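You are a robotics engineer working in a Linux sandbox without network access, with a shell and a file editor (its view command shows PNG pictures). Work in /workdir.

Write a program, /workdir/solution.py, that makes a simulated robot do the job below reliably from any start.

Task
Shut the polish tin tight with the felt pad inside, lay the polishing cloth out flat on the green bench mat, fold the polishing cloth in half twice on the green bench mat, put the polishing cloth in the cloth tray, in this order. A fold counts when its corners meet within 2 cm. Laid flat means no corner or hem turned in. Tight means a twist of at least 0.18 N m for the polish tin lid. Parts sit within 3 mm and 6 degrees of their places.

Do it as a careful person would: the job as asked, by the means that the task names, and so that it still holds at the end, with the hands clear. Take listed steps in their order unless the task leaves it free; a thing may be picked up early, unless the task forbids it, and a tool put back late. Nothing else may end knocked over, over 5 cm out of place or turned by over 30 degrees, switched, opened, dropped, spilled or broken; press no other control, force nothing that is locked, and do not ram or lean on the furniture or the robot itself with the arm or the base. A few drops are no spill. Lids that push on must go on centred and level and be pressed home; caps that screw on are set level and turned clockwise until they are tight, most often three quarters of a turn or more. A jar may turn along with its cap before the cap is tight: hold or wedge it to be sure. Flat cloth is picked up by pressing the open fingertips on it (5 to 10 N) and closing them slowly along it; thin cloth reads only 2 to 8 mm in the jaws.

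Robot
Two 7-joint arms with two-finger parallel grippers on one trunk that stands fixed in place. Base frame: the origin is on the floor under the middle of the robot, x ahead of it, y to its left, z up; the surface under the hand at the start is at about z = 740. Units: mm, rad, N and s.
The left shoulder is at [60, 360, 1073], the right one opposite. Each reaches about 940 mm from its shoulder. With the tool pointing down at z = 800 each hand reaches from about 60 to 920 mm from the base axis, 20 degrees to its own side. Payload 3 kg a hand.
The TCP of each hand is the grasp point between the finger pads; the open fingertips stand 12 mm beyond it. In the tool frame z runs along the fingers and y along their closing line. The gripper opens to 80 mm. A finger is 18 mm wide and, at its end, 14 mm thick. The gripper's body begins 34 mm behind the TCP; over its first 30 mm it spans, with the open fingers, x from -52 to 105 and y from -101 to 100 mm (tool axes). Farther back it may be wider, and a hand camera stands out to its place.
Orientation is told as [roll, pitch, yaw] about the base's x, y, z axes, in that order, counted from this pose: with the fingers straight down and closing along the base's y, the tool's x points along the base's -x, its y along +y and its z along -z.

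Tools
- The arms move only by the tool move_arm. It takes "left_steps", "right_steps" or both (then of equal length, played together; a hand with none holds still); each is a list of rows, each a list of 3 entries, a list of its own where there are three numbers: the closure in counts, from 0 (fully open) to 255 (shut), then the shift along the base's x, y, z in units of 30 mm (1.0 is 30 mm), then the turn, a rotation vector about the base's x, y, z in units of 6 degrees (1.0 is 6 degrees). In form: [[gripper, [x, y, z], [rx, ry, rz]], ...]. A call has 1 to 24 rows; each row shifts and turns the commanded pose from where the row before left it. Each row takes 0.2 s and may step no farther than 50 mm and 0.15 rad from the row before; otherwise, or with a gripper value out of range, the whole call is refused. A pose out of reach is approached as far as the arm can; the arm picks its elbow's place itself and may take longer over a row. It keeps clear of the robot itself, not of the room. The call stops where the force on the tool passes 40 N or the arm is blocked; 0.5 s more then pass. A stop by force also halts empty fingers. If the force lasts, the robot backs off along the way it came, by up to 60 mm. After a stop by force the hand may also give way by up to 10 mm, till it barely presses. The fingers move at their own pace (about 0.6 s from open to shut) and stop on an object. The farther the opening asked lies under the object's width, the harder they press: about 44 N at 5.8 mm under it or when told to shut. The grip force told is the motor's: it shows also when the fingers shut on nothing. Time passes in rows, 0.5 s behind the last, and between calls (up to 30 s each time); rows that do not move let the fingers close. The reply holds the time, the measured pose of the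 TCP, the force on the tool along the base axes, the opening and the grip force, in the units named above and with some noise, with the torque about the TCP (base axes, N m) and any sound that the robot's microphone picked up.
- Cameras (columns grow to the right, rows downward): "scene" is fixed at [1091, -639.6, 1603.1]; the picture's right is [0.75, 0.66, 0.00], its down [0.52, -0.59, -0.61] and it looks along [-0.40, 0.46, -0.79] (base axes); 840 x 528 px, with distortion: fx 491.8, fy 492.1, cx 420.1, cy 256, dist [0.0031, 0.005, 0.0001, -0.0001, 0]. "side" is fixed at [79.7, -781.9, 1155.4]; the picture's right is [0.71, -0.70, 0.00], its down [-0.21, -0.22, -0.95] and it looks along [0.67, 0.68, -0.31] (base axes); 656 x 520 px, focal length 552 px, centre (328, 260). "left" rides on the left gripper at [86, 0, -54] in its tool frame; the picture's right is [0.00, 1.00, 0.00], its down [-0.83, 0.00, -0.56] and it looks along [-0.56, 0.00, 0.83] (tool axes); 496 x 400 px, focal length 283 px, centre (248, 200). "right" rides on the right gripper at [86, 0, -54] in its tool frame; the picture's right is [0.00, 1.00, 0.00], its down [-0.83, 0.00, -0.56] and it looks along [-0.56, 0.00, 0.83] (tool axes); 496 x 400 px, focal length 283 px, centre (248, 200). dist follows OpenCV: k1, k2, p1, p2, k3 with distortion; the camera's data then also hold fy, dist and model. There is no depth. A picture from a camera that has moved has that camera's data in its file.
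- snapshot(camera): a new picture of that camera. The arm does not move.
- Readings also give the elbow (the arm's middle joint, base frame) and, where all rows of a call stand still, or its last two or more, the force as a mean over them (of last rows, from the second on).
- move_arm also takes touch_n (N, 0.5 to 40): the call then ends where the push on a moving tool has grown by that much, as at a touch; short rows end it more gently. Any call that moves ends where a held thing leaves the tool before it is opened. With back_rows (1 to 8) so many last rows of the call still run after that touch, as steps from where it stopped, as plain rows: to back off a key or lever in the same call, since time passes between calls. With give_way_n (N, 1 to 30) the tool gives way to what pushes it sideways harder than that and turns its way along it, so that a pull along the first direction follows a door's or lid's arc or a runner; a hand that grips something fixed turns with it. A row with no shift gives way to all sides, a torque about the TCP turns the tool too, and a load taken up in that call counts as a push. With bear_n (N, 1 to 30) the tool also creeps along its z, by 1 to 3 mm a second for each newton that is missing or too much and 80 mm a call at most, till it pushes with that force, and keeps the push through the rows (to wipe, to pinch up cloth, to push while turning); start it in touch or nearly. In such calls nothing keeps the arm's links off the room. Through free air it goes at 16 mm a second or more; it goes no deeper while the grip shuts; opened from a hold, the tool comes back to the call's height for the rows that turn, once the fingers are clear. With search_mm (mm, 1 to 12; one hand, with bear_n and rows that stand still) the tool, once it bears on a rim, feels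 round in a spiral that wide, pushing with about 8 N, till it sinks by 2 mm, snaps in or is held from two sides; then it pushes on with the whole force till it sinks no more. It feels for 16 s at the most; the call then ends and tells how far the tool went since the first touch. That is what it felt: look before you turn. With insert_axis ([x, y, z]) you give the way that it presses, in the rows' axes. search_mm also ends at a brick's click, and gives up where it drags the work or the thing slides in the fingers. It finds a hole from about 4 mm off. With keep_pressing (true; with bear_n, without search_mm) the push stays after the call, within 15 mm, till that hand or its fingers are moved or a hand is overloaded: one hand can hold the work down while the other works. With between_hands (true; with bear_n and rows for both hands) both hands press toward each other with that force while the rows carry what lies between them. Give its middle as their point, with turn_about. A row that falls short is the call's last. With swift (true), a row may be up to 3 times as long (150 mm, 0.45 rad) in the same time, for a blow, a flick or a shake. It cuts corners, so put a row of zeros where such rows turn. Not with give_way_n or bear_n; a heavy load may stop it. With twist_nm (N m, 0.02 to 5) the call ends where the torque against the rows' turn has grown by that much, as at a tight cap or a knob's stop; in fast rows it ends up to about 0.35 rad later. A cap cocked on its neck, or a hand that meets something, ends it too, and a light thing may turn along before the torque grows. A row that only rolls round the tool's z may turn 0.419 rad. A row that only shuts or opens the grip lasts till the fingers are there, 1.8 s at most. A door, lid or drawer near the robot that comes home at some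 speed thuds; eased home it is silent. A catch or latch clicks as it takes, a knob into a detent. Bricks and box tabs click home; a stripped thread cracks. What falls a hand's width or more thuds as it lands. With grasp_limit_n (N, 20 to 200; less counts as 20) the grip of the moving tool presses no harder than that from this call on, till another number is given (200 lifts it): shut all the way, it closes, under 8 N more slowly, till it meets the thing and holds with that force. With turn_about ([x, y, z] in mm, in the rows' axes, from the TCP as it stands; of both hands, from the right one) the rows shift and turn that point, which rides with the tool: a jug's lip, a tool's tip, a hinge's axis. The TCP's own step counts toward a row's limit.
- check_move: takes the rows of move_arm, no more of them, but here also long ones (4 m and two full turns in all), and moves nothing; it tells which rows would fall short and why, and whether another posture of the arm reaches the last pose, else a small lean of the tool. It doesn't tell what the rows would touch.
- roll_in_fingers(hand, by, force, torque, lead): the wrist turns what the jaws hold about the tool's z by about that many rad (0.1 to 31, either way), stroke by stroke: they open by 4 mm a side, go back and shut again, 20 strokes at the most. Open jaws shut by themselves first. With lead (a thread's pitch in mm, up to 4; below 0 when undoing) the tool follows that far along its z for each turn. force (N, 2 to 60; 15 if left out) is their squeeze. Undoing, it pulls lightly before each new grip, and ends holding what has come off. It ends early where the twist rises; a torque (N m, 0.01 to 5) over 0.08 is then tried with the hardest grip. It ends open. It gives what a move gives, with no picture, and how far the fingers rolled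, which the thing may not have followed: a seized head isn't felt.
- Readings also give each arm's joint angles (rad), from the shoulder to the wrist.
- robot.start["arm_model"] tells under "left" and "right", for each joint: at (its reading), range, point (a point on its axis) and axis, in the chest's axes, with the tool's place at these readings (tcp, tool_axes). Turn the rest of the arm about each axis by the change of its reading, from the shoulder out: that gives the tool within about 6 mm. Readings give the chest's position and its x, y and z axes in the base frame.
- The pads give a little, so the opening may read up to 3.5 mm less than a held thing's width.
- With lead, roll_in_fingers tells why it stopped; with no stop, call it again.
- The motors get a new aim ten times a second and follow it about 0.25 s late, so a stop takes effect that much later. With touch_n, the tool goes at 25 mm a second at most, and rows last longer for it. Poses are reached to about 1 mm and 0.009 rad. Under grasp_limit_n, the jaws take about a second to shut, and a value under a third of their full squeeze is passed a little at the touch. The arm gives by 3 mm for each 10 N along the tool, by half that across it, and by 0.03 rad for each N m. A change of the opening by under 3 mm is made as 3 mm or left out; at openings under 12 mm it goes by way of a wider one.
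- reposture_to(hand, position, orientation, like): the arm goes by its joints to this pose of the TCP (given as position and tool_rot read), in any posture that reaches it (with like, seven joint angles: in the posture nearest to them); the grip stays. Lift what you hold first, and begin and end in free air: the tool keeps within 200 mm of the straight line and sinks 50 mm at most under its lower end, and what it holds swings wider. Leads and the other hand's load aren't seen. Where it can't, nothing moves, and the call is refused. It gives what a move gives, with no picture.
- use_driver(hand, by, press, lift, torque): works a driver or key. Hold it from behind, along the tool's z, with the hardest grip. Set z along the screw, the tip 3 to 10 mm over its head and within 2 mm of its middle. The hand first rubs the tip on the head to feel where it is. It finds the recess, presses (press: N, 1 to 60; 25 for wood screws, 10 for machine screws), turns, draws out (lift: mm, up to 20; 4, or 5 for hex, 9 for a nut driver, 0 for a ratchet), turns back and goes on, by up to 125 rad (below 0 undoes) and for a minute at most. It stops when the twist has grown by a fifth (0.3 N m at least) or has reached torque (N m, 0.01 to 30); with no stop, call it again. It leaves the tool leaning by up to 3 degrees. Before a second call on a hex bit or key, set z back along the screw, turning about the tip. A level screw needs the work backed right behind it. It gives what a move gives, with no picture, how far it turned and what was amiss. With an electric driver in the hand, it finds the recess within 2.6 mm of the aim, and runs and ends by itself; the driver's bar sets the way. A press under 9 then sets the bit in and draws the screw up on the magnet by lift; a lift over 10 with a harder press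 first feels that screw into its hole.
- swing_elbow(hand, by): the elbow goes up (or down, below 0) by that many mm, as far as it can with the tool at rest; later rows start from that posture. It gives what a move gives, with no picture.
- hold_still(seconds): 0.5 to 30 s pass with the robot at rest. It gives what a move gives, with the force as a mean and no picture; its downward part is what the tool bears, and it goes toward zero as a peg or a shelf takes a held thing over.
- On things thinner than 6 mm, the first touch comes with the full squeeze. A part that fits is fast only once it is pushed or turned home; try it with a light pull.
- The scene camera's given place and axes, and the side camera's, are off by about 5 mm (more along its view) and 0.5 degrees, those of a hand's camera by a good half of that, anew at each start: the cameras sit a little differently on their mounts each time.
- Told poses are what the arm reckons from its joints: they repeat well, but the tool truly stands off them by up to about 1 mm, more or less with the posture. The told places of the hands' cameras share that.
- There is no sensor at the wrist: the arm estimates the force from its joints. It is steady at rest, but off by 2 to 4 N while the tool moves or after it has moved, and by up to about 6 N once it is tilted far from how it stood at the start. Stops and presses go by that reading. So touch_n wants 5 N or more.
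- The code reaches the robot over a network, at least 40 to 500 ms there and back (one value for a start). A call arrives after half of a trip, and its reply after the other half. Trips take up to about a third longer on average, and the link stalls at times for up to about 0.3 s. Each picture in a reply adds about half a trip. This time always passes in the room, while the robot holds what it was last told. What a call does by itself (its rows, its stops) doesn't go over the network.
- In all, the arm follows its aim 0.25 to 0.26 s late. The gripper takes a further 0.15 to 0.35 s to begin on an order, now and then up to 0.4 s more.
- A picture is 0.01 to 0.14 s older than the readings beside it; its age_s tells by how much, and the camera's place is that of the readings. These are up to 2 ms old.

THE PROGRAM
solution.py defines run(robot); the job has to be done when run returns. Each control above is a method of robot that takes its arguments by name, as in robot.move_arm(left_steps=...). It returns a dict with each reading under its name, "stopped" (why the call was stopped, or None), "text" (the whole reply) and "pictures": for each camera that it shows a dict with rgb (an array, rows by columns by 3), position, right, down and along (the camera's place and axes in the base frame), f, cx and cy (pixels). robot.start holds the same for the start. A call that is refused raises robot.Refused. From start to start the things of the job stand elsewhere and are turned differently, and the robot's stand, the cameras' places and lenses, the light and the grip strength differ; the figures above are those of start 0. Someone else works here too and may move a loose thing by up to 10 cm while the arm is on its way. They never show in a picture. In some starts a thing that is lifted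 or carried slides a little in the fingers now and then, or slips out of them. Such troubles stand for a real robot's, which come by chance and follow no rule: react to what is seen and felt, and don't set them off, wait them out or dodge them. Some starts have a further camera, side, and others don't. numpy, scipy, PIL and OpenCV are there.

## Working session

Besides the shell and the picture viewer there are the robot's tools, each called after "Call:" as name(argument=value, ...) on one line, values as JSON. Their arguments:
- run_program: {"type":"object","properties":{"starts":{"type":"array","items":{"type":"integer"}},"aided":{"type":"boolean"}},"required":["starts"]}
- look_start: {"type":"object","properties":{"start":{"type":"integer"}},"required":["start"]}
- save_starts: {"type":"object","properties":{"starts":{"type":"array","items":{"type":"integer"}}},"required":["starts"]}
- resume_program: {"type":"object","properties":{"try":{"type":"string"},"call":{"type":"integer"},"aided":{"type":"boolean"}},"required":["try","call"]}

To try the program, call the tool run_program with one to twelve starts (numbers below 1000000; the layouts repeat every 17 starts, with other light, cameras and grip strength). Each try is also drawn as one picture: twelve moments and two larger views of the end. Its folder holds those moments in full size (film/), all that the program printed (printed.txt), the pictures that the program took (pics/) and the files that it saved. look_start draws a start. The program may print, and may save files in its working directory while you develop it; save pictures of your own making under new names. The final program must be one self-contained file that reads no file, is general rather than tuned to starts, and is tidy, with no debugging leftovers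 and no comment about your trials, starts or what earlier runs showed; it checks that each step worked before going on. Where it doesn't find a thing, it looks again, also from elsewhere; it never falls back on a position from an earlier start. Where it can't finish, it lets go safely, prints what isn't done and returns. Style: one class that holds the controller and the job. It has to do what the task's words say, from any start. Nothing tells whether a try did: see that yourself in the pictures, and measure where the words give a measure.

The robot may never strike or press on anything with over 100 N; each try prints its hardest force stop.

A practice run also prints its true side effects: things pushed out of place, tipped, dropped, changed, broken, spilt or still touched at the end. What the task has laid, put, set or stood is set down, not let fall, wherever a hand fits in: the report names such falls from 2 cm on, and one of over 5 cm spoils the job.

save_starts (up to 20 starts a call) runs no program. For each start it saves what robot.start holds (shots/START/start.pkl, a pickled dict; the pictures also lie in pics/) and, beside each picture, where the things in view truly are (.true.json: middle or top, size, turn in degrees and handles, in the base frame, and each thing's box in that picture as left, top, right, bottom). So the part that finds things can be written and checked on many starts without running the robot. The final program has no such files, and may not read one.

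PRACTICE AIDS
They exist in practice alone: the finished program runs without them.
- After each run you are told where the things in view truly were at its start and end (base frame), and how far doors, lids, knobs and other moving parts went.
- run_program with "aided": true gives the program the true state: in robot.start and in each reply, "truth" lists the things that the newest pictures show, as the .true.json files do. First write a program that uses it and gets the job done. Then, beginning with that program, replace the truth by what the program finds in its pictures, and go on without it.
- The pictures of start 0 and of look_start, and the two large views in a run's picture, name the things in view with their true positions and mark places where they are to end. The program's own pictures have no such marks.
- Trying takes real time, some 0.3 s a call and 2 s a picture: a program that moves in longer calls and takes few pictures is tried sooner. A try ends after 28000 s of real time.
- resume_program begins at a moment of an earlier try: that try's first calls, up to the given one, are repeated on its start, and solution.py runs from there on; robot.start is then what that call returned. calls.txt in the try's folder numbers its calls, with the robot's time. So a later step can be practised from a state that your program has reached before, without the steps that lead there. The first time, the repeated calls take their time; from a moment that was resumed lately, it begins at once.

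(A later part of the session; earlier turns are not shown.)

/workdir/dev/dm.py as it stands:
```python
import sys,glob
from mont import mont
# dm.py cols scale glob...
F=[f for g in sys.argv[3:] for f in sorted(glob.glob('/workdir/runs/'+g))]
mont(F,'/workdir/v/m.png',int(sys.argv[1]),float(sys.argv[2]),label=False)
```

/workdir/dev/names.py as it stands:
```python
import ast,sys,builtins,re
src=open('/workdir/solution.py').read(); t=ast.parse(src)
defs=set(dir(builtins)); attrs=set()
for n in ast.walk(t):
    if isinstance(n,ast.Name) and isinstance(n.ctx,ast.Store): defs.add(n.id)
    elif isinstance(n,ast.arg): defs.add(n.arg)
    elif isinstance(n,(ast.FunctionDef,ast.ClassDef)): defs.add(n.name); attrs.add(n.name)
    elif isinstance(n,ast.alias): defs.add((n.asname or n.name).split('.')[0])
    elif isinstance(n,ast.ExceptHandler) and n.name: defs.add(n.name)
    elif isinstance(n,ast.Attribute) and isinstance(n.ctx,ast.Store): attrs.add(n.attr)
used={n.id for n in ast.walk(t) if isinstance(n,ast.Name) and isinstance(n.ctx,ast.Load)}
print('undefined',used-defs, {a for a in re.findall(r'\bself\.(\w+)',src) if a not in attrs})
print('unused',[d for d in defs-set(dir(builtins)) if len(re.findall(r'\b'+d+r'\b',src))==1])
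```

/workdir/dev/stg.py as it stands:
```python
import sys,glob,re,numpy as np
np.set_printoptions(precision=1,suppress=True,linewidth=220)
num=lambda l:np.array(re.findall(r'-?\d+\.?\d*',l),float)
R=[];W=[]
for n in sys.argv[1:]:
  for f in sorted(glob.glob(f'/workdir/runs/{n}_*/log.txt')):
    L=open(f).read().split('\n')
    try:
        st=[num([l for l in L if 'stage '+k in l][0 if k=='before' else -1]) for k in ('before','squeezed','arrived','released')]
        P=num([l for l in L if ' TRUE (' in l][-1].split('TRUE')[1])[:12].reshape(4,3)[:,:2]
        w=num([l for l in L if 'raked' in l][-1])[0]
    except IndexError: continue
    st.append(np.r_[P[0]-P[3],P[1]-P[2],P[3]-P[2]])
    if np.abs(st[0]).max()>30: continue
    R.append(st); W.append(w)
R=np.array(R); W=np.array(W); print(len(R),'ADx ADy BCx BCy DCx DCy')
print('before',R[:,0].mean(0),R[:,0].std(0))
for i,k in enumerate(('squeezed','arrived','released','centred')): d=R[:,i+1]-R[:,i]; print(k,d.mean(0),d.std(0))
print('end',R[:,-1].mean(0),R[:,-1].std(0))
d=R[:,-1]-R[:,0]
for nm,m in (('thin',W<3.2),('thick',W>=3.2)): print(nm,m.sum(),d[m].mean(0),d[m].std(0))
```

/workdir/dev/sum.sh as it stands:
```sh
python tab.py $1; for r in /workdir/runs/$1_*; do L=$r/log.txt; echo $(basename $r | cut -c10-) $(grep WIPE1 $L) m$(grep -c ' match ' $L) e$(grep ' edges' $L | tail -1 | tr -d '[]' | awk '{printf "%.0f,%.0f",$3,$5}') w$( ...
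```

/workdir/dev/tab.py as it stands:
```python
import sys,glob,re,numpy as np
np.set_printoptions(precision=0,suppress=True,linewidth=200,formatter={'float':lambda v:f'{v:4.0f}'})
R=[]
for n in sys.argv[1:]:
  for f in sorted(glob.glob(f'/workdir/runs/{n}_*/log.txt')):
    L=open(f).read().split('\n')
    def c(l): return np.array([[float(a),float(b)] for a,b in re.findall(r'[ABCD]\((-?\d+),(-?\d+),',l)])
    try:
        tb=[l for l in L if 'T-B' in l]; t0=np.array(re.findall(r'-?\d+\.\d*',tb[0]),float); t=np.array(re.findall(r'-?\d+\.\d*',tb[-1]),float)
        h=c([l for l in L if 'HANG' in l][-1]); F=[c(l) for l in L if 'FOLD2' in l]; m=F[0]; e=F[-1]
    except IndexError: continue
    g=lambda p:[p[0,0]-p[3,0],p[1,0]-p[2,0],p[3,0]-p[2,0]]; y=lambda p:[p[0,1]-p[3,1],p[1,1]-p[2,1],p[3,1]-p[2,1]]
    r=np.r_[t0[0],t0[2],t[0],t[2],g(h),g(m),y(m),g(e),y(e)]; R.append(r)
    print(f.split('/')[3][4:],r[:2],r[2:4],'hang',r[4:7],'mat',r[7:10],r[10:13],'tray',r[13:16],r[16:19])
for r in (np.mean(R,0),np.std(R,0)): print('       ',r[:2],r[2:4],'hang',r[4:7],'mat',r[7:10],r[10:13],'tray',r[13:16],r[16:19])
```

Call:
run_program(starts=[1034,1035,1036,1037,1038,1039,1040,1041,1042,1043,1044,1045], aided=true)

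```text
start 1034: the program ran to its end; ended at 242 s after 122 calls; force stops 0; side effects: none; picture: runs/181_start1034/film.png
truly, at the start (base frame, mm): polish tin middle [645.0, 238.0, 760.0], turned -65.0 degrees; felt pad middle [679.0, 353.0, 746.0], turned -54.0 degrees; polish tin lid middle [832.0, 255.0, 746.0], turned -79.0 degrees; polishing cloth middle [765.0, -29.0, 759.0], its own corners [[660.0, 30.0, 745.0], [696.0, -147.0, 745.0], [853.0, -96.0, 745.0], [822.0, 88.0, 745.0]], 33% lying open; green bench mat top [765.0, -50.0, 744.0], turned -90.0 degrees; cloth tray top [765.0, -415.0, 744.0], turned -90.0 degrees
truly, at the end (base frame, mm): polish tin middle [645.0, 238.0, 760.0], turned -65.0 degrees; felt pad middle [679.0, 353.0, 746.0], turned -54.0 degrees; polish tin lid middle [832.0, 255.0, 746.0], turned -79.0 degrees; polishing cloth middle [760.0, -416.0, 750.0], its own corners [[690.0, -328.0, 750.0], [687.0, -327.0, 746.0], [695.0, -323.0, 747.0], [694.0, -322.0, 748.0]], 26% lying open; green bench mat top [765.0, -50.0, 744.0], turned -90.0 degrees; cloth tray top [765.0, -415.0, 744.0], turned -90.0 degrees; cloth tray middle [765.0, -415.0, 755.0], turned -90.0 degrees

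start 1035: the program ran to its end; ended at 339 s after 175 calls; force stops 2, the hardest at 40 N; side effects: none; picture: runs/181_start1035/film.png
truly, at the start (base frame, mm): polish tin middle [726.0, 248.0, 760.0], turned -79.0 degrees; felt pad middle [793.0, 366.0, 746.0], turned -71.0 degrees; polish tin lid middle [855.0, 244.0, 746.0], turned -110.0 degrees; polishing cloth middle [765.0, -29.0, 759.0], its own corners [[660.0, 30.0, 745.0], [696.0, -147.0, 745.0], [853.0, -97.0, 745.0], [822.0, 87.0, 745.0]], 33% lying open; green bench mat top [765.0, -50.0, 744.0], turned -90.0 degrees; cloth tray top [765.0, -415.0, 744.0], turned -90.0 degrees; cloth tray middle [765.0, -415.0, 755.0], turned -90.0 degrees
truly, at the end (base frame, mm): polish tin middle [726.0, 248.0, 760.0], turned -79.0 degrees; felt pad middle [793.0, 366.0, 746.0], turned -71.0 degrees; polish tin lid middle [855.0, 244.0, 746.0], turned -110.0 degrees; polishing cloth middle [759.0, -417.0, 749.0], its own corners [[675.0, -332.0, 750.0], [679.0, -332.0, 746.0], [691.0, -330.0, 747.0], [691.0, -329.0, 748.0]], 25% lying open; green bench mat top [765.0, -50.0, 744.0], turned -90.0 degrees; cloth tray top [765.0, -415.0, 744.0], turned -90.0 degrees; cloth tray middle [765.0, -415.0, 755.0], turned -90.0 degrees

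start 1036: the program ran to its end; ended at 263 s after 141 calls; force stops 1, the hardest at 40 N; side effects: none; picture: runs/181_start1036/film.png
truly, at the start (base frame, mm): polish tin middle [696.0, 284.0, 760.0], turned -88.0 degrees; felt pad middle [760.0, 358.0, 746.0], turned -83.0 degrees; polish tin lid middle [804.0, 241.0, 746.0], turned -113.0 degrees; polishing cloth middle [765.0, -29.0, 759.0], its own corners [[660.0, 30.0, 745.0], [696.0, -147.0, 745.0], [853.0, -96.0, 745.0], [822.0, 88.0, 745.0]], 33% lying open; green bench mat top [765.0, -50.0, 744.0], turned -90.0 degrees; cloth tray top [765.0, -415.0, 744.0], turned -90.0 degrees; cloth tray middle [765.0, -415.0, 755.0], turned -90.0 degrees
truly, at the end (base frame, mm): polish tin middle [696.0, 284.0, 760.0], turned -88.0 degrees; felt pad middle [760.0, 358.0, 746.0], turned -83.0 degrees; polish tin lid middle [804.0, 241.0, 746.0], turned -113.0 degrees; polishing cloth middle [762.0, -415.0, 749.0], its own corners [[675.0, -335.0, 750.0], [680.0, -333.0, 746.0], [690.0, -332.0, 747.0], [688.0, -330.0, 748.0]], 26% lying open; green bench mat top [765.0, -50.0, 744.0], turned -90.0 degrees; cloth tray top [765.0, -415.0, 744.0], turned -90.0 degrees; cloth tray middle [765.0, -415.0, 755.0], turned -90.0 degrees

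start 1037: the program ran to its end; ended at 232 s after 130 calls; force stops 0; side effects: none; picture: runs/181_start1037/film.png
truly, at the start (base frame, mm): polish tin middle [674.0, 251.0, 760.0], turned -78.0 degrees; felt pad middle [795.0, 379.0, 746.0], turned -65.0 degrees; polish tin lid middle [816.0, 240.0, 746.0], turned -101.0 degrees; polishing cloth middle [765.0, -29.0, 759.0], its own corners [[660.0, 30.0, 745.0], [696.0, -147.0, 745.0], [853.0, -96.0, 745.0], [822.0, 88.0, 745.0]], 33% lying open; green bench mat top [765.0, -50.0, 744.0], turned -90.0 degrees; cloth tray top [765.0, -415.0, 744.0], turned -90.0 degrees; cloth tray middle [765.0, -415.0, 755.0], turned -90.0 degrees
truly, at the end (base frame, mm): polish tin middle [674.0, 251.0, 760.0], turned -78.0 degrees; felt pad middle [795.0, 379.0, 746.0], turned -65.0 degrees; polish tin lid middle [816.0, 240.0, 746.0], turned -101.0 degrees; polishing cloth middle [759.0, -417.0, 751.0], its own corners [[699.0, -330.0, 751.0], [664.0, -337.0, 745.0], [682.0, -327.0, 746.0], [707.0, -328.0, 748.0]], 27% lying open; green bench mat top [765.0, -50.0, 744.0], turned -90.0 degrees; cloth tray top [765.0, -415.0, 744.0], turned -90.0 degrees; cloth tray middle [765.0, -415.0, 755.0], turned -90.0 degrees

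start 1038: the program ran to its end; ended at 341 s after 163 calls; force stops 0; side effects: none; picture: runs/181_start1038/film.png
truly, at the start (base frame, mm): polish tin middle [687.0, 235.0, 760.0], turned -112.0 degrees; felt pad middle [807.0, 321.0, 746.0], turned -122.0 degrees; polish tin lid middle [805.0, 237.0, 746.0], turned -76.0 degrees; polishing cloth middle [765.0, -29.0, 759.0], its own corners [[660.0, 30.0, 745.0], [696.0, -147.0, 745.0], [853.0, -97.0, 745.0], [822.0, 87.0, 745.0]], 33% lying open; green bench mat top [765.0, -50.0, 744.0], turned -90.0 degrees; cloth tray top [765.0, -415.0, 744.0], turned -90.0 degrees; cloth tray middle [765.0, -415.0, 755.0], turned -90.0 degrees
truly, at the end (base frame, mm): polish tin middle [687.0, 235.0, 760.0], turned -112.0 degrees; felt pad middle [807.0, 321.0, 746.0], turned -122.0 degrees; polish tin lid middle [805.0, 237.0, 746.0], turned -76.0 degrees; polishing cloth middle [764.0, -417.0, 751.0], its own corners [[686.0, -318.0, 745.0], [707.0, -324.0, 745.0], [712.0, -328.0, 747.0], [698.0, -321.0, 745.0]], 26% lying open; green bench mat top [765.0, -50.0, 744.0], turned -90.0 degrees; cloth tray top [765.0, -415.0, 744.0], turned -90.0 degrees; cloth tray middle [765.0, -415.0, 755.0], turned -90.0 degrees

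start 1039: the program ran to its end; ended at 293 s after 155 calls; force stops 0; side effects: none; picture: runs/181_start1039/film.png
truly, at the start (base frame, mm): polish tin middle [633.0, 240.0, 760.0], turned -107.0 degrees; felt pad middle [719.0, 247.0, 746.0], turned -114.0 degrees; polish tin lid middle [827.0, 230.0, 746.0], turned -102.0 degrees; polishing cloth middle [765.0, -29.0, 759.0], its own corners [[660.0, 30.0, 745.0], [696.0, -147.0, 745.0], [853.0, -97.0, 745.0], [822.0, 87.0, 745.0]], 33% lying open; green bench mat top [765.0, -50.0, 744.0], turned -90.0 degrees; cloth tray top [765.0, -415.0, 744.0], turned -90.0 degrees
truly, at the end (base frame, mm): polish tin middle [578.0, 305.0, 760.0], turned -111.0 degrees; felt pad middle [719.0, 247.0, 746.0], turned -114.0 degrees; polish tin lid middle [827.0, 230.0, 746.0], turned -102.0 degrees; polishing cloth middle [767.0, -411.0, 749.0], its own corners [[698.0, -316.0, 750.0], [702.0, -316.0, 745.0], [711.0, -313.0, 747.0], [711.0, -313.0, 748.0]], 26% lying open; green bench mat top [765.0, -50.0, 744.0], turned -90.0 degrees; cloth tray top [765.0, -415.0, 744.0], turned -90.0 degrees; cloth tray middle [765.0, -415.0, 755.0], turned -90.0 degrees

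start 1040: the program ran to its end; ended at 298 s after 139 calls; force stops 1, the hardest at 40 N; side effects: none; picture: runs/181_start1040/film.png
truly, at the start (base frame, mm): polish tin middle [674.0, 214.0, 760.0], turned -89.0 degrees; felt pad middle [747.0, 285.0, 746.0], turned -83.0 degrees; polish tin lid middle [827.0, 219.0, 746.0], turned -91.0 degrees; polishing cloth middle [765.0, -29.0, 759.0], its own corners [[660.0, 30.0, 745.0], [696.0, -147.0, 745.0], [853.0, -96.0, 745.0], [822.0, 88.0, 745.0]], 33% lying open; green bench mat top [765.0, -50.0, 744.0], turned -90.0 degrees; cloth tray top [765.0, -415.0, 744.0], turned -90.0 degrees; cloth tray middle [765.0, -415.0, 755.0], turned -90.0 degrees
truly, at the end (base frame, mm): polish tin middle [674.0, 214.0, 760.0], turned -89.0 degrees; felt pad middle [747.0, 285.0, 746.0], turned -83.0 degrees; polish tin lid middle [827.0, 219.0, 746.0], turned -91.0 degrees; polishing cloth middle [764.0, -414.0, 749.0], its own corners [[680.0, -334.0, 751.0], [680.0, -338.0, 746.0], [689.0, -328.0, 747.0], [688.0, -327.0, 748.0]], 26% lying open; green bench mat top [765.0, -50.0, 744.0], turned -90.0 degrees; cloth tray top [765.0, -415.0, 744.0], turned -90.0 degrees; cloth tray middle [765.0, -415.0, 755.0], turned -90.0 degrees

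start 1041: the program ran to its end; ended at 328 s after 160 calls; force stops 2, the hardest at 40 N; side effects: none; picture: runs/181_start1041/film.png
truly, at the start (base frame, mm): polish tin middle [658.0, 248.0, 760.0], turned -102.0 degrees; felt pad middle [732.0, 352.0, 746.0], turned -63.0 degrees; polish tin lid middle [756.0, 230.0, 746.0], turned -118.0 degrees; polishing cloth middle [765.0, -29.0, 759.0], its own corners [[660.0, 30.0, 745.0], [696.0, -147.0, 745.0], [853.0, -96.0, 745.0], [822.0, 88.0, 745.0]], 33% lying open; green bench mat top [765.0, -50.0, 744.0], turned -90.0 degrees; cloth tray top [765.0, -415.0, 744.0], turned -90.0 degrees
truly, at the end (base frame, mm): polish tin middle [658.0, 248.0, 760.0], turned -102.0 degrees; felt pad middle [732.0, 352.0, 746.0], turned -63.0 degrees; polish tin lid middle [756.0, 230.0, 746.0], turned -118.0 degrees; polishing cloth middle [760.0, -417.0, 750.0], its own corners [[682.0, -332.0, 750.0], [680.0, -331.0, 746.0], [694.0, -329.0, 747.0], [692.0, -329.0, 748.0]], 25% lying open; green bench mat top [765.0, -50.0, 744.0], turned -90.0 degrees; cloth tray top [765.0, -415.0, 744.0], turned -90.0 degrees; cloth tray middle [765.0, -415.0, 755.0], turned -90.0 degrees

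start 1042: the program ran to its end; ended at 231 s after 131 calls; force stops 0; side effects: none; picture: runs/181_start1042/film.png
truly, at the start (base frame, mm): polish tin middle [634.0, 258.0, 760.0], turned -80.0 degrees; felt pad middle [857.0, 350.0, 746.0], turned -60.0 degrees; polish tin lid middle [848.0, 232.0, 746.0], turned -92.0 degrees; polishing cloth middle [765.0, -29.0, 759.0], its own corners [[660.0, 30.0, 745.0], [696.0, -147.0, 745.0], [853.0, -96.0, 745.0], [822.0, 88.0, 745.0]], 33% lying open; green bench mat top [765.0, -50.0, 744.0], turned -90.0 degrees; cloth tray top [765.0, -415.0, 744.0], turned -90.0 degrees; cloth tray middle [765.0, -415.0, 755.0], turned -90.0 degrees
truly, at the end (base frame, mm): polish tin middle [634.0, 258.0, 760.0], turned -80.0 degrees; felt pad middle [857.0, 350.0, 746.0], turned -60.0 degrees; polish tin lid middle [848.0, 232.0, 746.0], turned -92.0 degrees; polishing cloth middle [760.0, -418.0, 750.0], its own corners [[701.0, -332.0, 751.0], [666.0, -339.0, 746.0], [674.0, -329.0, 747.0], [705.0, -331.0, 749.0]], 29% lying open; green bench mat top [765.0, -50.0, 744.0], turned -90.0 degrees; cloth tray top [765.0, -415.0, 744.0], turned -90.0 degrees; cloth tray middle [765.0, -415.0, 755.0], turned -90.0 degrees

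start 1043: the program ran to its end; ended at 237 s after 131 calls; force stops 1, the hardest at 40 N; side effects: none; picture: runs/181_start1043/film.png
truly, at the start (base frame, mm): polish tin middle [665.0, 236.0, 760.0], turned -109.0 degrees; felt pad middle [769.0, 316.0, 746.0], turned -82.0 degrees; polish tin lid middle [804.0, 225.0, 746.0], turned -89.0 degrees; polishing cloth middle [765.0, -29.0, 759.0], its own corners [[660.0, 30.0, 745.0], [696.0, -147.0, 745.0], [853.0, -96.0, 745.0], [822.0, 88.0, 745.0]], 33% lying open; green bench mat top [765.0, -50.0, 744.0], turned -90.0 degrees; cloth tray top [765.0, -415.0, 744.0], turned -90.0 degrees; cloth tray middle [765.0, -415.0, 755.0], turned -90.0 degrees
truly, at the end (base frame, mm): polish tin middle [665.0, 236.0, 760.0], turned -109.0 degrees; felt pad middle [769.0, 316.0, 746.0], turned -82.0 degrees; polish tin lid middle [804.0, 225.0, 746.0], turned -89.0 degrees; polishing cloth middle [767.0, -418.0, 749.0], its own corners [[677.0, -338.0, 750.0], [689.0, -333.0, 746.0], [700.0, -332.0, 747.0], [694.0, -330.0, 748.0]], 27% lying open; green bench mat top [765.0, -50.0, 744.0], turned -90.0 degrees; cloth tray top [765.0, -415.0, 744.0], turned -90.0 degrees; cloth tray middle [765.0, -415.0, 755.0], turned -90.0 degrees

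start 1044: the program ran to its end; ended at 297 s after 157 calls; force stops 0; side effects: none; picture: runs/181_start1044/film.png
truly, at the start (base frame, mm): polish tin middle [677.0, 253.0, 760.0], turned -60.0 degrees; felt pad middle [742.0, 377.0, 746.0], turned -62.0 degrees; polish tin lid middle [825.0, 229.0, 746.0], turned -93.0 degrees; polishing cloth middle [765.0, -29.0, 759.0], its own corners [[660.0, 30.0, 745.0], [696.0, -147.0, 745.0], [853.0, -97.0, 745.0], [822.0, 87.0, 745.0]], 33% lying open; green bench mat top [765.0, -50.0, 744.0], turned -90.0 degrees; cloth tray top [765.0, -415.0, 744.0], turned -90.0 degrees; cloth tray middle [765.0, -415.0, 755.0], turned -90.0 degrees
truly, at the end (base frame, mm): polish tin middle [677.0, 253.0, 760.0], turned -60.0 degrees; felt pad middle [742.0, 377.0, 746.0], turned -62.0 degrees; polish tin lid middle [825.0, 229.0, 746.0], turned -93.0 degrees; polishing cloth middle [770.0, -423.0, 749.0], its own corners [[703.0, -324.0, 749.0], [704.0, -326.0, 746.0], [724.0, -325.0, 746.0], [717.0, -323.0, 747.0]], 26% lying open; green bench mat top [765.0, -50.0, 744.0], turned -90.0 degrees; cloth tray top [765.0, -415.0, 744.0], turned -90.0 degrees; cloth tray middle [765.0, -415.0, 755.0], turned -90.0 degrees

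start 1045: the program ran to its end; ended at 341 s after 161 calls; force stops 1, the hardest at 40 N; side effects: none; picture: runs/181_start1045/film.png
truly, at the start (base frame, mm): polish tin middle [643.0, 227.0, 760.0], turned -96.0 degrees; felt pad middle [763.0, 354.0, 746.0], turned -60.0 degrees; polish tin lid middle [762.0, 238.0, 746.0], turned -73.0 degrees; polishing cloth middle [765.0, -29.0, 759.0], its own corners [[660.0, 30.0, 745.0], [696.0, -147.0, 745.0], [853.0, -96.0, 745.0], [822.0, 88.0, 745.0]], 33% lying open; green bench mat top [765.0, -50.0, 744.0], turned -90.0 degrees; cloth tray top [765.0, -415.0, 744.0], turned -90.0 degrees; cloth tray middle [765.0, -415.0, 755.0], turned -90.0 degrees
truly, at the end (base frame, mm): polish tin middle [643.0, 227.0, 760.0], turned -96.0 degrees; felt pad middle [763.0, 354.0, 746.0], turned -60.0 degrees; polish tin lid middle [762.0, 238.0, 746.0], turned -73.0 degrees; polishing cloth middle [761.0, -415.0, 750.0], its own corners [[677.0, -330.0, 750.0], [678.0, -334.0, 746.0], [689.0, -328.0, 747.0], [692.0, -328.0, 748.0]], 25% lying open; green bench mat top [765.0, -50.0, 744.0], turned -90.0 degrees; cloth tray top [765.0, -415.0, 744.0], turned -90.0 degrees; cloth tray middle [765.0, -415.0, 755.0], turned -90.0 degrees
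```

```bash
cd /workdir/dev; bash sum.sh 181; python stg.py 181
```

```text
start1034 [   9   -6] [  -6   -4] hang [   0   -4   -8] mat [  -5   -7   -2] [   2   -4    1] tray [  -3   -7   -1] [  -6   -5    1]
start1035 [  -4   -4] [  -3   -4] hang [  -8   -3    5] mat [ -15   -7    1] [  -1   -8    1] tray [ -16  -12    0] [  -5   -4    1]
start1036 [  -4   -6] [  -7   -5] hang [  -8   -5   -8] mat [ -11   -8   -6] [   1   -3    5] tray [ -12  -10   -3] [  -7   -2    2]
start1037 [  -5   -5] [  -6   -4] hang [   1   -4   10] mat [   2   -9    9] [  -2  -18    0] tray [  -7  -17   24] [  -3  -13    2]
start1038 [  -5   -4] [  -5   -3] hang [  -6   -2    0] mat [ -10   -3   -9] [   0    2    3] tray [ -12   -6  -15] [   2    4    5]
start1039 [  -3   -8] [  -4   -5] hang [ -10   -3   -4] mat [ -11   -6    1] [   0   -8    0] tray [ -12   -8    0] [  -5   -4    0]
start1040 [  -5   -3] [  -5   -2] hang [ -10   -4   -2] mat [ -10   -4   -1] [   1  -11    3] tray [  -7   -7   -1] [  -8  -11    1]
start1041 [  -4   -5] [  -6   -5] hang [ -10   -4   -4] mat [ -11   -9   -6] [   1   -5    2] tray [ -10  -14   -2] [  -4   -4    0]
start1042 [  -5   -8] [  -7   -7] hang [  -2   -1   20] mat [   1   -5   24] [   0  -14    1] tray [  -4   -6   31] [  -1  -11    2]
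start1043 [  -5   -6] [  -5   -4] hang [ -13    2   -5] mat [ -19   -7   -5] [  -3   -5    0] tray [ -16  -11   -6] [ -11   -3    1]
start1044 [  -4   -7] [  -4   -5] hang [ -10   -8   -1] mat [ -13  -10   -5] [   0  -12    2] tray [ -14  -20   -7] [  -3   -4    1]
start1045 [  -5   -6] [  -4   -6] hang [ -12   -6    6] mat [ -12   -7    1] [  -1  -13    1] tray [ -15  -10    3] [  -4   -8    0]
        [  -3   -6] [  -5   -5] hang [  -7   -4    1] mat [ -10   -7    0] [  -0   -8    2] tray [ -11  -11    2] [  -5   -5    1]
        [   4    1] [   1    1] hang [   4    2    8] mat [   6    2    9] [   1    5    1] tray [   4    4   12] [   3    4    1]
1034 WIPE1 TENS-1.5,CORN6.0 m2 e15,19 w 4.1 2.2 PULL [16 14 14 19] max 8.1 9.0 raked 2.1 0st 0slip
1035 WIPE1 TENS-4.5,CORN6.0 m2 e13,16 w 4.2 2.1 PULL [17 16 14 20 ] max 15.2 16.6 16.4 raked 2.1 2st 0slip
1036 WIPE1 TENS-1.5,CORN9.0 m2 e12,16 w 6.1 2.1 PULL [16 18 16 19] max 18.8 15.3 15.6 raked 2.4 1st 0slip
1037 WIPE1 TENS-4.5,CORN9.0 m2 e12,16 w 6.4 1.7 PULL [15 13 13 16] max 26.2 44.3 44.0 raked 3.6 0st 0slip
1038 WIPE1 TENS-1.5,CORN6.0 m2 e14,17 w 3.4 2.1 PULL [21 15 16 19] max 20.1 27.9 raked 2.3 0st 0slip
1039 WIPE1 TENS-4.5,CORN6.0 m2 e13,16 w 4.5 2.1 PULL [19 14 14 21] max 11.4 13.7 raked 2.1 0st 0slip
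1040 WIPE1 TENS-1.5,CORN9.0 m2 e14,17 w 3.7 2.3 PULL [19 16 16 24 ] max 16.6 14.4 13.7 raked 6.0 1st 0slip
1041 WIPE1 TENS-4.5,CORN9.0 m2 e11,15 w 3.8 1.9 PULL [18 16 16 21] max 18.2 15.1 14.2 raked 3.8 2st 0slip
1042 WIPE1 TENS-1.5,CORN6.0 m2 e13,16 w 4.4 1.7 PULL [15 16 16 19] max 34.2 41.2 39.9 raked 3.1 0st 0slip
1043 WIPE1 TENS-4.5,CORN6.0 m2 e13,16 w 4.2 2.2 PULL [16 16 13 17] max 24.0 24.2 24.0 raked 2.4 1st 0slip
1044 WIPE1 TENS-1.5,CORN9.0 m2 e12,16 w 4.1 2.0 PULL [17 17 19 20] max 18.7 18.5 21.2 raked 0.0 raked 3.2 0st 0slip
1045 WIPE1 TENS-4.5,CORN9.0 m2 e13,16 w 3.9 2.1 PULL [19 17 17 22 ] max 15.7 16.6 15.4 raked 2.1 1st 0slip
12 ADx ADy BCx BCy DCx DCy
before [-9.4  1.2 -7.9 -7.1  0.4  1.7] [5.9 1.3 2.4 5.3 8.5 2.4]
squeezed [-1.2 -1.3 -0.2  0.8  0.6 -0.3] [1.2 1.  0.6 1.2 0.8 0.6]
arrived [-1.  -1.6 -3.7  3.8  1.3 -0.7] [2.6 2.5 2.2 2.4 5.  1.8]
released [-0.2  0.2 -0.1  0.2  0.1  0. ] [0.7 0.6 0.5 0.6 0.6 0.4]
centred [ 0.7 -1.7  0.7 -1.4 -0.2  0.4] [0.7 1.8 0.9 1.1 0.4 1.5]
end [-11.2  -3.2 -11.2  -3.8   2.2   1.1] [ 4.2  2.9  4.1  4.2 12.3  2.1]
thin 8 [-1.6 -4.4 -2.1  2.6  0.5 -0.2] [1.9 3.4 0.9 2.2 3.4 1.7]
thick 4 [-2.  -4.2 -5.8  4.5  4.2 -1.2] [4.7 3.3 1.8 3.8 7.2 1.3]
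```

```bash
cd /workdir; ls; wc -l src/*; cat src/a_head*; cat dev/final.sh
```

```text
__pycache__
dev
fallback_172.py
fallback_175.py
pics
runs
shots
solution.py
src
src_137
src_167
src_170
src_174
src_bak1
src_midlift
start0
v
  102 src/a_head.py
   84 src/b_motion.py
   89 src/c_camera.py
  217 src/d_tin.py
  155 src/e_spread.py
  102 src/f_fold.py
  118 src/g_fold2.py
   68 src/h_tray.py
   48 src/i_job.py
  983 total
"""Shut the polish tin over its pad, then spread, fold twice and put away the polishing cloth.

Lengths are in mm and angles in degrees, in the base frame, unless a name says otherwise.
"""
import collections
import itertools

import cv2
import numpy as np
from scipy.ndimage import gaussian_filter1d, map_coordinates, maximum_filter, minimum_filter1d
from scipy.optimize import least_squares
from scipy.spatial.transform import Rotation

STEPS = ("shut the polish tin over the felt pad", "lay the cloth out flat", "fold the cloth twice",
         "put the cloth in the tray")
HANDS = ("left", "right")
SHOULDER = {"left": np.array([60.0, 360.0, 1073.0]), "right": np.array([60.0, -360.0, 1073.0])}
TOOL_DOWN = np.diag([-1.0, 1.0, -1.0])
CAMERA_PLACE = np.array([86.0, 0.0, -54.0])
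CAMERA_AXES = np.array([[0.0, 1.0, 0.0], [-0.8264, 0.0, -0.563], [-0.563, 0.0, 0.8264]])
OPEN = 80.0
FINGERTIP = 12.0
FINGER_HALF_WIDTH = 9.0
DRAG_REACH = 866.0
STRAIGHT_ELBOW = 0.42
STILL = [0.0, 0.0, 0.0]

Disc = collections.namedtuple("Disc", "name radius top warm clear")
PAD = Disc("felt pad", 20.8, 752.0, False, 0.8)
LID = Disc("lid", 28.9, 752.0, False, 0.65)
TIN = Disc("tin", 23.5, 780.0, True, 0.82)
PAD_IN_TIN = Disc("felt pad", 20.8, 779.0, False, 0.75)
LID_ON_TIN = Disc("lidded tin", 28.5, 783.0, False, 0.65)
HOVER_Z = 822.0
NECK_Z = 788.6
MAT_Z = 744.0
TRAY_RIM_Z = 770.0
CLOTH_Z = 745.5
CLOTH_SIDE = 339.0
DIAGONALS = np.array([[-1.0, 1.0], [-1.0, -1.0], [1.0, -1.0], [1.0, 1.0]])

# The cloth shears a little on its bias, which the places, the pinches and the sideways slides allow for.
SHEAR = 2.0
FIRST_PINCH_AHEAD = {"left": 0.3, "right": -1.5}
SECOND_PINCH_ASIDE = {"left": -1.0, "right": 5.0}
FIRST_SLIDE = 35.0
SECOND_SLIDE = 14.0
# The headings in which the two folds are laid down, and the pull on a crease while it is carried.
FIRST_HEADING = -18.0
SECOND_HEADING = -98.0
TENSION = 1.0
TENSION2 = 1.0
HEM_INSET = 3.8
CORNER_DEPTH = 12.0
# Paths as (distance short of the end, height).
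LAY_PATH = ((220, 935), (210, 915), (160, 888), (105, 848), (60, 808), (30, 778), (18, 768))
TRAY_PATH = ((160, 815), (125, 790), (100, 772), (0, 766))


def heading(angle):
    """The level unit vector at that angle from the base's x."""
    return np.array([np.cos(np.radians(angle)), np.sin(np.radians(angle))])


def bearing(vector):
    return np.degrees(np.arctan2(vector[1], vector[0]))


def unit(vector):
    return vector / max(np.linalg.norm(vector), 1e-9)


def at(xy, z):
    return np.array([xy[0], xy[1], z], float)


def tool_axes(yaw=0.0, lean=0.0, toward=None):
    """Fingers down and turned by yaw, then leant toward a heading (by default away from the camera)."""
    way = heading(yaw if toward is None else toward)
    tilt = Rotation.from_rotvec(np.radians(lean) * np.array([way[1], -way[0], 0.0]))
    return (tilt * Rotation.from_euler("z", yaw, degrees=True)).as_matrix() @ TOOL_DOWN


def closure(opening):
    return float(np.clip(255.0 * (1.0 - opening / OPEN), 0.0, 255.0))


class PolishJob:
    """The controller and the job."""

    def __init__(self, robot):
        self.robot = robot
        self.reading = robot.start
        self.opening = {hand: min(self.width(hand), OPEN) for hand in HANDS}
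        self.mount = {hand: np.zeros(6) for hand in HANDS}
        self.white = {hand: np.ones(3) for hand in HANDS}
        self.mat = None
        self.tin = None
        self.view = None
        self.neighbours = []
        self.steps_done = 0

#!/bin/bash
cd /workdir
cat src/[a-y]_*.py | grep -v -E '^\s*print\("  ' > solution.py
printf '\n\ndef run(robot):\n    PolishJob(robot).run()\n' >> solution.py
python -m py_compile solution.py; python dev/names.py; awk 'length>120{print "long",FILENAME,FNR}' solution.py; wc -l solution.py
```

```bash
cd /workdir; cat src/f_fold* src/g_fold2*
```

```text
    # --------------------------------------------------------------- folding

    def pair(self, middle, z, angle, half, lean=0.0, trail=0.0):
        """Poses of both hands at the ends of a line, fingers closing across it and cameras outside.

        The left wrist leans outward and the right one aside, which keeps the arms apart on a short line.
        """
        left, right = at(middle + half * heading(angle), z), at(middle - half * heading(angle), z)
        axes = tool_axes(angle - 180.0, lean) if lean else self.lean_to_reach("left", left, angle - 180.0)[1]
        return {"left": (left, axes, None),
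                "right": (right, tool_axes(angle, trail, angle - 90.0), None)}

    def carry(self, pairs, **options):
        return self.move({hand: [poses[hand] for poses in pairs] for hand in HANDS}, **options)

    @staticmethod
    def edge_on(outline, spot, way):
        """Where a line through a spot crosses the outline, nearest to that spot."""
        aside = np.abs((outline - spot) @ [-way[1], way[0]])
        along = (outline - spot) @ way
        near = along[(aside < 30.0) & (np.abs(along) < 40.0)]
        return spot + way * np.median(near) if len(near) else spot

    def press_down(self, forces, unloaded):
        """Lower the hands step by step till each bears its force, counted from the reading in free air."""
        for _ in range(6):
            lack = {hand: force + unloaded[hand] - self.load(hand) for hand, force in forces.items()}
            print("  lack", np.array(list(lack.values())), np.array([self.position(hand)[2] for hand in forces]))
            if all(abs(force) < 1.5 for force in lack.values()):
                return
            self.play({hand: [(self.opening[hand], [0, 0, -np.clip(0.6 * force, -3.0, 6.0)], STILL)]
                       + [(self.opening[hand], STILL, STILL)] * 4 for hand, force in lack.items()})

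    def pinch(self, grips, opening):
        """Press the open fingertips on the cloth and close them along it; grips maps a hand to (spot, axes, force)."""
        self.move({hand: [(at(spot, 790.0), axes, opening)] for hand, (spot, axes, _) in grips.items()}, settle=3)
        unloaded = {hand: self.load(hand) for hand in grips}
        self.move({hand: [(at(spot, 761.0), axes, opening)] for hand, (spot, axes, _) in grips.items()}, 10.0, 3)
        self.press_down({hand: force for hand, (_, _, force) in grips.items()}, unloaded)
        self.play({hand: [(0.0, STILL, STILL)] for hand in grips}, grasp_limit_n=200)
        self.play({hand: [(0.0, [0, 0, 0.25 * force], STILL)] * 2 + [(0.0, STILL, STILL)] * 4
                   for hand, (_, _, force) in grips.items()})
        print("  pinched", [self.width(hand) for hand in grips])

    def holds_cloth(self, hand):
        return self.opening[hand] == 0.0 and 1.2 < self.width(hand) < 16.0

    def put_back(self, grips):
        """Lower the hands to where they took the cloth."""
        self.move({hand: [(at(spot, z), axes, None) for z in (max(self.position(hand)[2] - 40.0, 766.0), 766.0)]
                   for hand, (spot, axes, _) in grips.items()}, step=15.0)

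    def let_go(self, hands, opening=22.0):
        self.move({hand: [(None, None, opening)] for hand in hands}, settle=1)
        self.rise(hands, 60.0)

    def lift_cloth(self, grips, openings, poses):
        """Pinch the cloth with both hands and lift it through the poses; an empty hand goes on to the next opening."""
        empty = grips
        for opening in openings:
            self.pinch(empty, opening)
            if all(map(self.holds_cloth, HANDS)):
                if self.carry(poses, step=20.0):
                    return True
                self.put_back(grips)
            empty = {hand: grip for hand, grip in grips.items() if not self.holds_cloth(hand)}
            if not empty:
                break
        return False

    def lay_over(self, crease, direction, half, slide, *leans):
        """Draw the hanging cloth over the mat, so that its layers trail out taut, till its crease is at a place."""
        angle = (direction + 90.0) % 180.0
        way, along = heading(direction), heading(angle)
        poses = [self.pair(crease - back * way + np.interp(back, [18, 105], [0, slide]) * along, z, angle, half, *leans)
                 for back, z in LAY_PATH]
        return self.carry(poses[:1], step=25.0, settle=3) and self.carry(poses[1:], step=18.0)

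    def fold_across(self, corners):
        """Lift the flat cloth by the middle of its side hems and lay it down doubled."""
        hems = {"left": corners[[0, 3]], "right": corners[[1, 2]]}
        middle, line = corners.mean(0), hems["left"].mean(0) - hems["right"].mean(0)
        hover = self.pair(middle, 905.0, bearing(line), CLOTH_SIDE / 2 - 10.0)
        self.move({hand: [(*hover[hand][:2], OPEN)] for hand in HANDS}, settle=2)
        spots = {}
        for hand, inward in (("left", -unit(line)), ("right", unit(line))):
            outline = self.patch([self.look(hand)], "yellow", CLOTH_Z)
            if outline is None:
                return False
            middle = self.corners_near(outline, hems[hand]).mean(0)
            spots[hand] = self.edge_on(outline, middle, inward) + 16.0 * inward + [FIRST_PINCH_AHEAD[hand], 0.0]
        middle, line = (spots["left"] + spots["right"]) / 2, spots["left"] - spots["right"]
        angle, half = bearing(line), np.linalg.norm(line) / 2 + TENSION
        grips = {"left": (spots["left"], tool_axes(angle - 180.0), 8.0),
                 "right": (spots["right"], tool_axes(angle), 8.0)}
        crease = np.array([self.mat[0, 0] + 162.0, self.mat[:, 1].mean()]) + heading(FIRST_HEADING) * CLOTH_SIDE / 4
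        done = (self.lift_cloth(grips, [58.0], [self.pair(middle, z, angle, half) for z in (850.0, 945.0)])
                and self.lay_over(crease, FIRST_HEADING, half, FIRST_SLIDE))
        if not done:
            self.put_back(grips)
        self.let_go(HANDS)
        return done

    def peer_at(self, targets, lean=12.0):
        """Close, slanting pictures of the cloth; targets maps a hand to (spot, heading to look along)."""
        paths = {hand: [self.parked(hand)] for hand in HANDS}
        for hand, (spot, way) in targets.items():
            axes = tool_axes(bearing(way), lean)
            camera = at(spot, CLOTH_Z) - 150.0 * axes @ CAMERA_AXES[2]
            paths[hand] = [(camera - axes @ CAMERA_PLACE, axes, OPEN)]
        self.move(paths, settle=2)
        return {hand: self.look(hand) for hand in targets}

    def layer_edges(self, view, spot, inward, length, widest=25.0):
        """How far inward of a spot the cloth begins, and how much farther an upper layer's dark edge lies (or 0)."""
        depths, sides = np.arange(-25.0, widest + 25.0, 0.25), np.arange(-length / 2, length / 2 + 0.1, 1.0)
        spots = spot + depths[None, :, None] * inward + sides[:, None, None] * np.array([-inward[1], inward[0]])
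        rgb = np.nan_to_num(self.colours(view, spots, CLOTH_Z))
        begins = (np.cumsum(self.painted(rgb, "yellow"), axis=1) > 4).argmax(1) - 4
        shade = np.log(cv2.GaussianBlur(rgb[..., 0], (0, 0), sigmaX=1.2, sigmaY=1.0) + 5.0)
        valley = np.minimum(np.roll(shade, 6, axis=1), np.roll(shade, -6, axis=1)) - shade
        gaps, slopes = np.meshgrid(np.arange(2.0, widest, 0.25), np.arange(-0.16, 0.161, 0.01))
        hem = np.polyval(np.polyfit(sides, depths[begins], 1), sides)
        lines = hem + gaps[..., None] + slopes[..., None] * sides
        darkness = map_coordinates(valley, np.broadcast_arrays(np.arange(len(sides)), (lines - depths[0]) * 4), order=1)
        darkness = darkness.clip(-0.1, 0.1).mean(2)
        return hem.mean(), gaps.flat[darkness.argmax()] * (darkness.max() > 0.02)

    def folded_corners(self, way):
        """The outline of the folded cloth and its corners: near left, near right, far right, far left."""
        outline = self.find_cloth(self.mat.mean(0))
        diagonals = DIAGONALS @ [way, [-way[1], way[0]]]
        return outline, outline[(outline @ diagonals.T).argmax(0)].astype(float)

    @staticmethod
    def is_rectangle(outline, length, width):
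        sides = sorted(cv2.minAreaRect(outline)[1])
        print("  rect", np.array(sides), round(cv2.contourArea(outline) / (length * width), 2))
        return (-20.0 < sides[1] - length < 45.0 and -20.0 < sides[0] - width < 45.0
                and 0.88 < cv2.contourArea(outline) / (length * width) < 1.25)

    def match_corners(self):
        """Slide the upper layer of the once folded cloth till the corners meet; give its outline and tips, or None."""
        for attempt in range(7):
            outline, tips = self.folded_corners(heading(FIRST_HEADING))
            if not self.is_rectangle(outline, CLOTH_SIDE, CLOTH_SIDE / 2):
                break
            side = unit(tips[3] - tips[2])
            way = np.array([side[1], -side[0]])
            ends = {"left": (tips[0], tips[3], -side), "right": (tips[1], tips[2], side)}
            views = self.peer_at({hand: (tip, way + inward) for hand, (tip, _, inward) in ends.items()})
            aside, short = np.zeros(2), {}
            for hand, (tip, end, inward) in ends.items():
                aside += inward * self.layer_edges(views[hand], tip + 28.0 * way, inward, 26.0)[1]
                excess = max(2.0 * (end - tip) @ way - CLOTH_SIDE, 0.0)
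                widest = max(25.0, excess + 15.0)
                short[hand] = self.layer_edges(views[hand], tip + 28.0 * inward, way, 26.0, widest)[1] or -excess
            print("  match", "aside", aside @ side, "short", short)
            fits = {hand: -12.0 < gap < 3.5 + attempt / 2 for hand, gap in short.items()}
            if np.linalg.norm(aside) < 3.5 + attempt / 2 and all(fits.values()):
                return outline, tips
            strokes = {}
            for hand, (tip, end, inward) in ends.items():
                shift = -0.85 * aside - way * (short[hand] + 2.0) * (not fits[hand])
                shift = shift + 3.0 * unit(shift)
                start = (end - 70.0 * way if shift @ way > 0 else tip + (max(short[hand], 0.0) + 22.0) * way)
                start = start + inward * (22.0 + max(aside @ inward, 0.0))
                if shift.any():
                    strokes[hand] = (start, start + shift)
            self.drag(strokes)
        return None

    def fold_along(self, outline, tips):
        """Lift the doubled cloth by the middle of its hems and of its crease and lay it down in four layers."""
        hem, back = tips[:2].mean(0), tips[2:].mean(0)
        way = unit(back - hem)
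        side = np.array([-way[1], way[0]])
        stations = [np.mean([self.edge_on(outline, spot + sign * CLOTH_SIDE / 2 * side, side) for sign in (-1, 1)], 0)
                    for spot in (hem + 40.0 * way, back - 40.0 * way)]
        print("  MID edge-tips", (stations[0] - hem) @ side, (stations[1] - back) @ side)
        hem = hem + side * ((stations[0] - hem) @ side + SECOND_PINCH_ASIDE["left"])
        back = back + side * ((stations[1] - back) @ side + SECOND_PINCH_ASIDE["right"])
        back = self.edge_on(outline, back, way) - 12.0 * way
        way = unit(back - hem)
        for _ in range(3):
            view = self.peer_at({"left": (hem, way)})["left"]
            edges = np.array([self.layer_edges(view, hem + aside * side, way, 30.0) for aside in (-26.0, 26.0)])
            lower, upper = edges[:, 0].max(), edges.sum(1).min()
            print("  edges", edges.ravel())
            if upper - lower > 10.5:
                break
            start = hem + way * (upper + 16.0)
            self.drag({"left": (start, start + way * (15.0 - upper + lower))})
        hem = hem + way * (max(lower + 3.5, upper - 8.5) + HEM_INSET)
        middle, half, angle = (hem + back) / 2, np.linalg.norm(back - hem) / 2, bearing(way) + 180.0
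        hover = self.pair(middle, 830.0, angle, half, 24.0)
        self.move({hand: [hover[hand]] for hand in HANDS})
        grips = {"left": (hem, hover["left"][1], 10.0), "right": (back, tool_axes(angle), 14.0)}
        poses = [self.pair(middle, z, angle, half + TENSION2, 24.0, trail) for z, trail in ((810.0, 0.0), (945.0, 15.0))]
        done = (self.lift_cloth(grips, [49.0, 38.0, 46.0, 55.0], poses)
                and self.lay_over(self.mat[0] + [130.0, 60.0], SECOND_HEADING, half + TENSION2, SECOND_SLIDE, 24, 18))
        if done:
            self.smooth_off(heading(SECOND_HEADING))
        else:
            self.put_back(grips)
            self.let_go(HANDS)
        return done

    def smooth_off(self, way):
        """Let go at a crease, and slide the fingers behind it toward it, which takes up the upper layers' excess."""
        upright = (self.position("right") - at(3.7 * way, 0.0), tool_axes(bearing(way) - 90.0), None)
        self.move({"left": [(None, None, None)], "right": [upright]}, settle=3)
        unloaded = {hand: self.load(hand) for hand in HANDS}
        self.play({hand: [(opening, at(4.2 * way, 0.0), STILL) for opening in (13.0, 22.0, 30.0)]
                   + [(30.0, STILL, STILL)] * 3 for hand in HANDS})
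        self.move({hand: [(at(self.position(hand)[:2] - 3.0 * way, 764.0), None, None)] for hand in HANDS}, settle=3)
        self.press_down(dict.fromkeys(HANDS, 5.0), unloaded)
        self.move({hand: [(self.position(hand) + at(stroke * way, 0.0), None, None)]
                   for hand, stroke in (("left", 5.5), ("right", 7.0))}, step=3.5, settle=2)
        self.rise(HANDS, 60.0)
```

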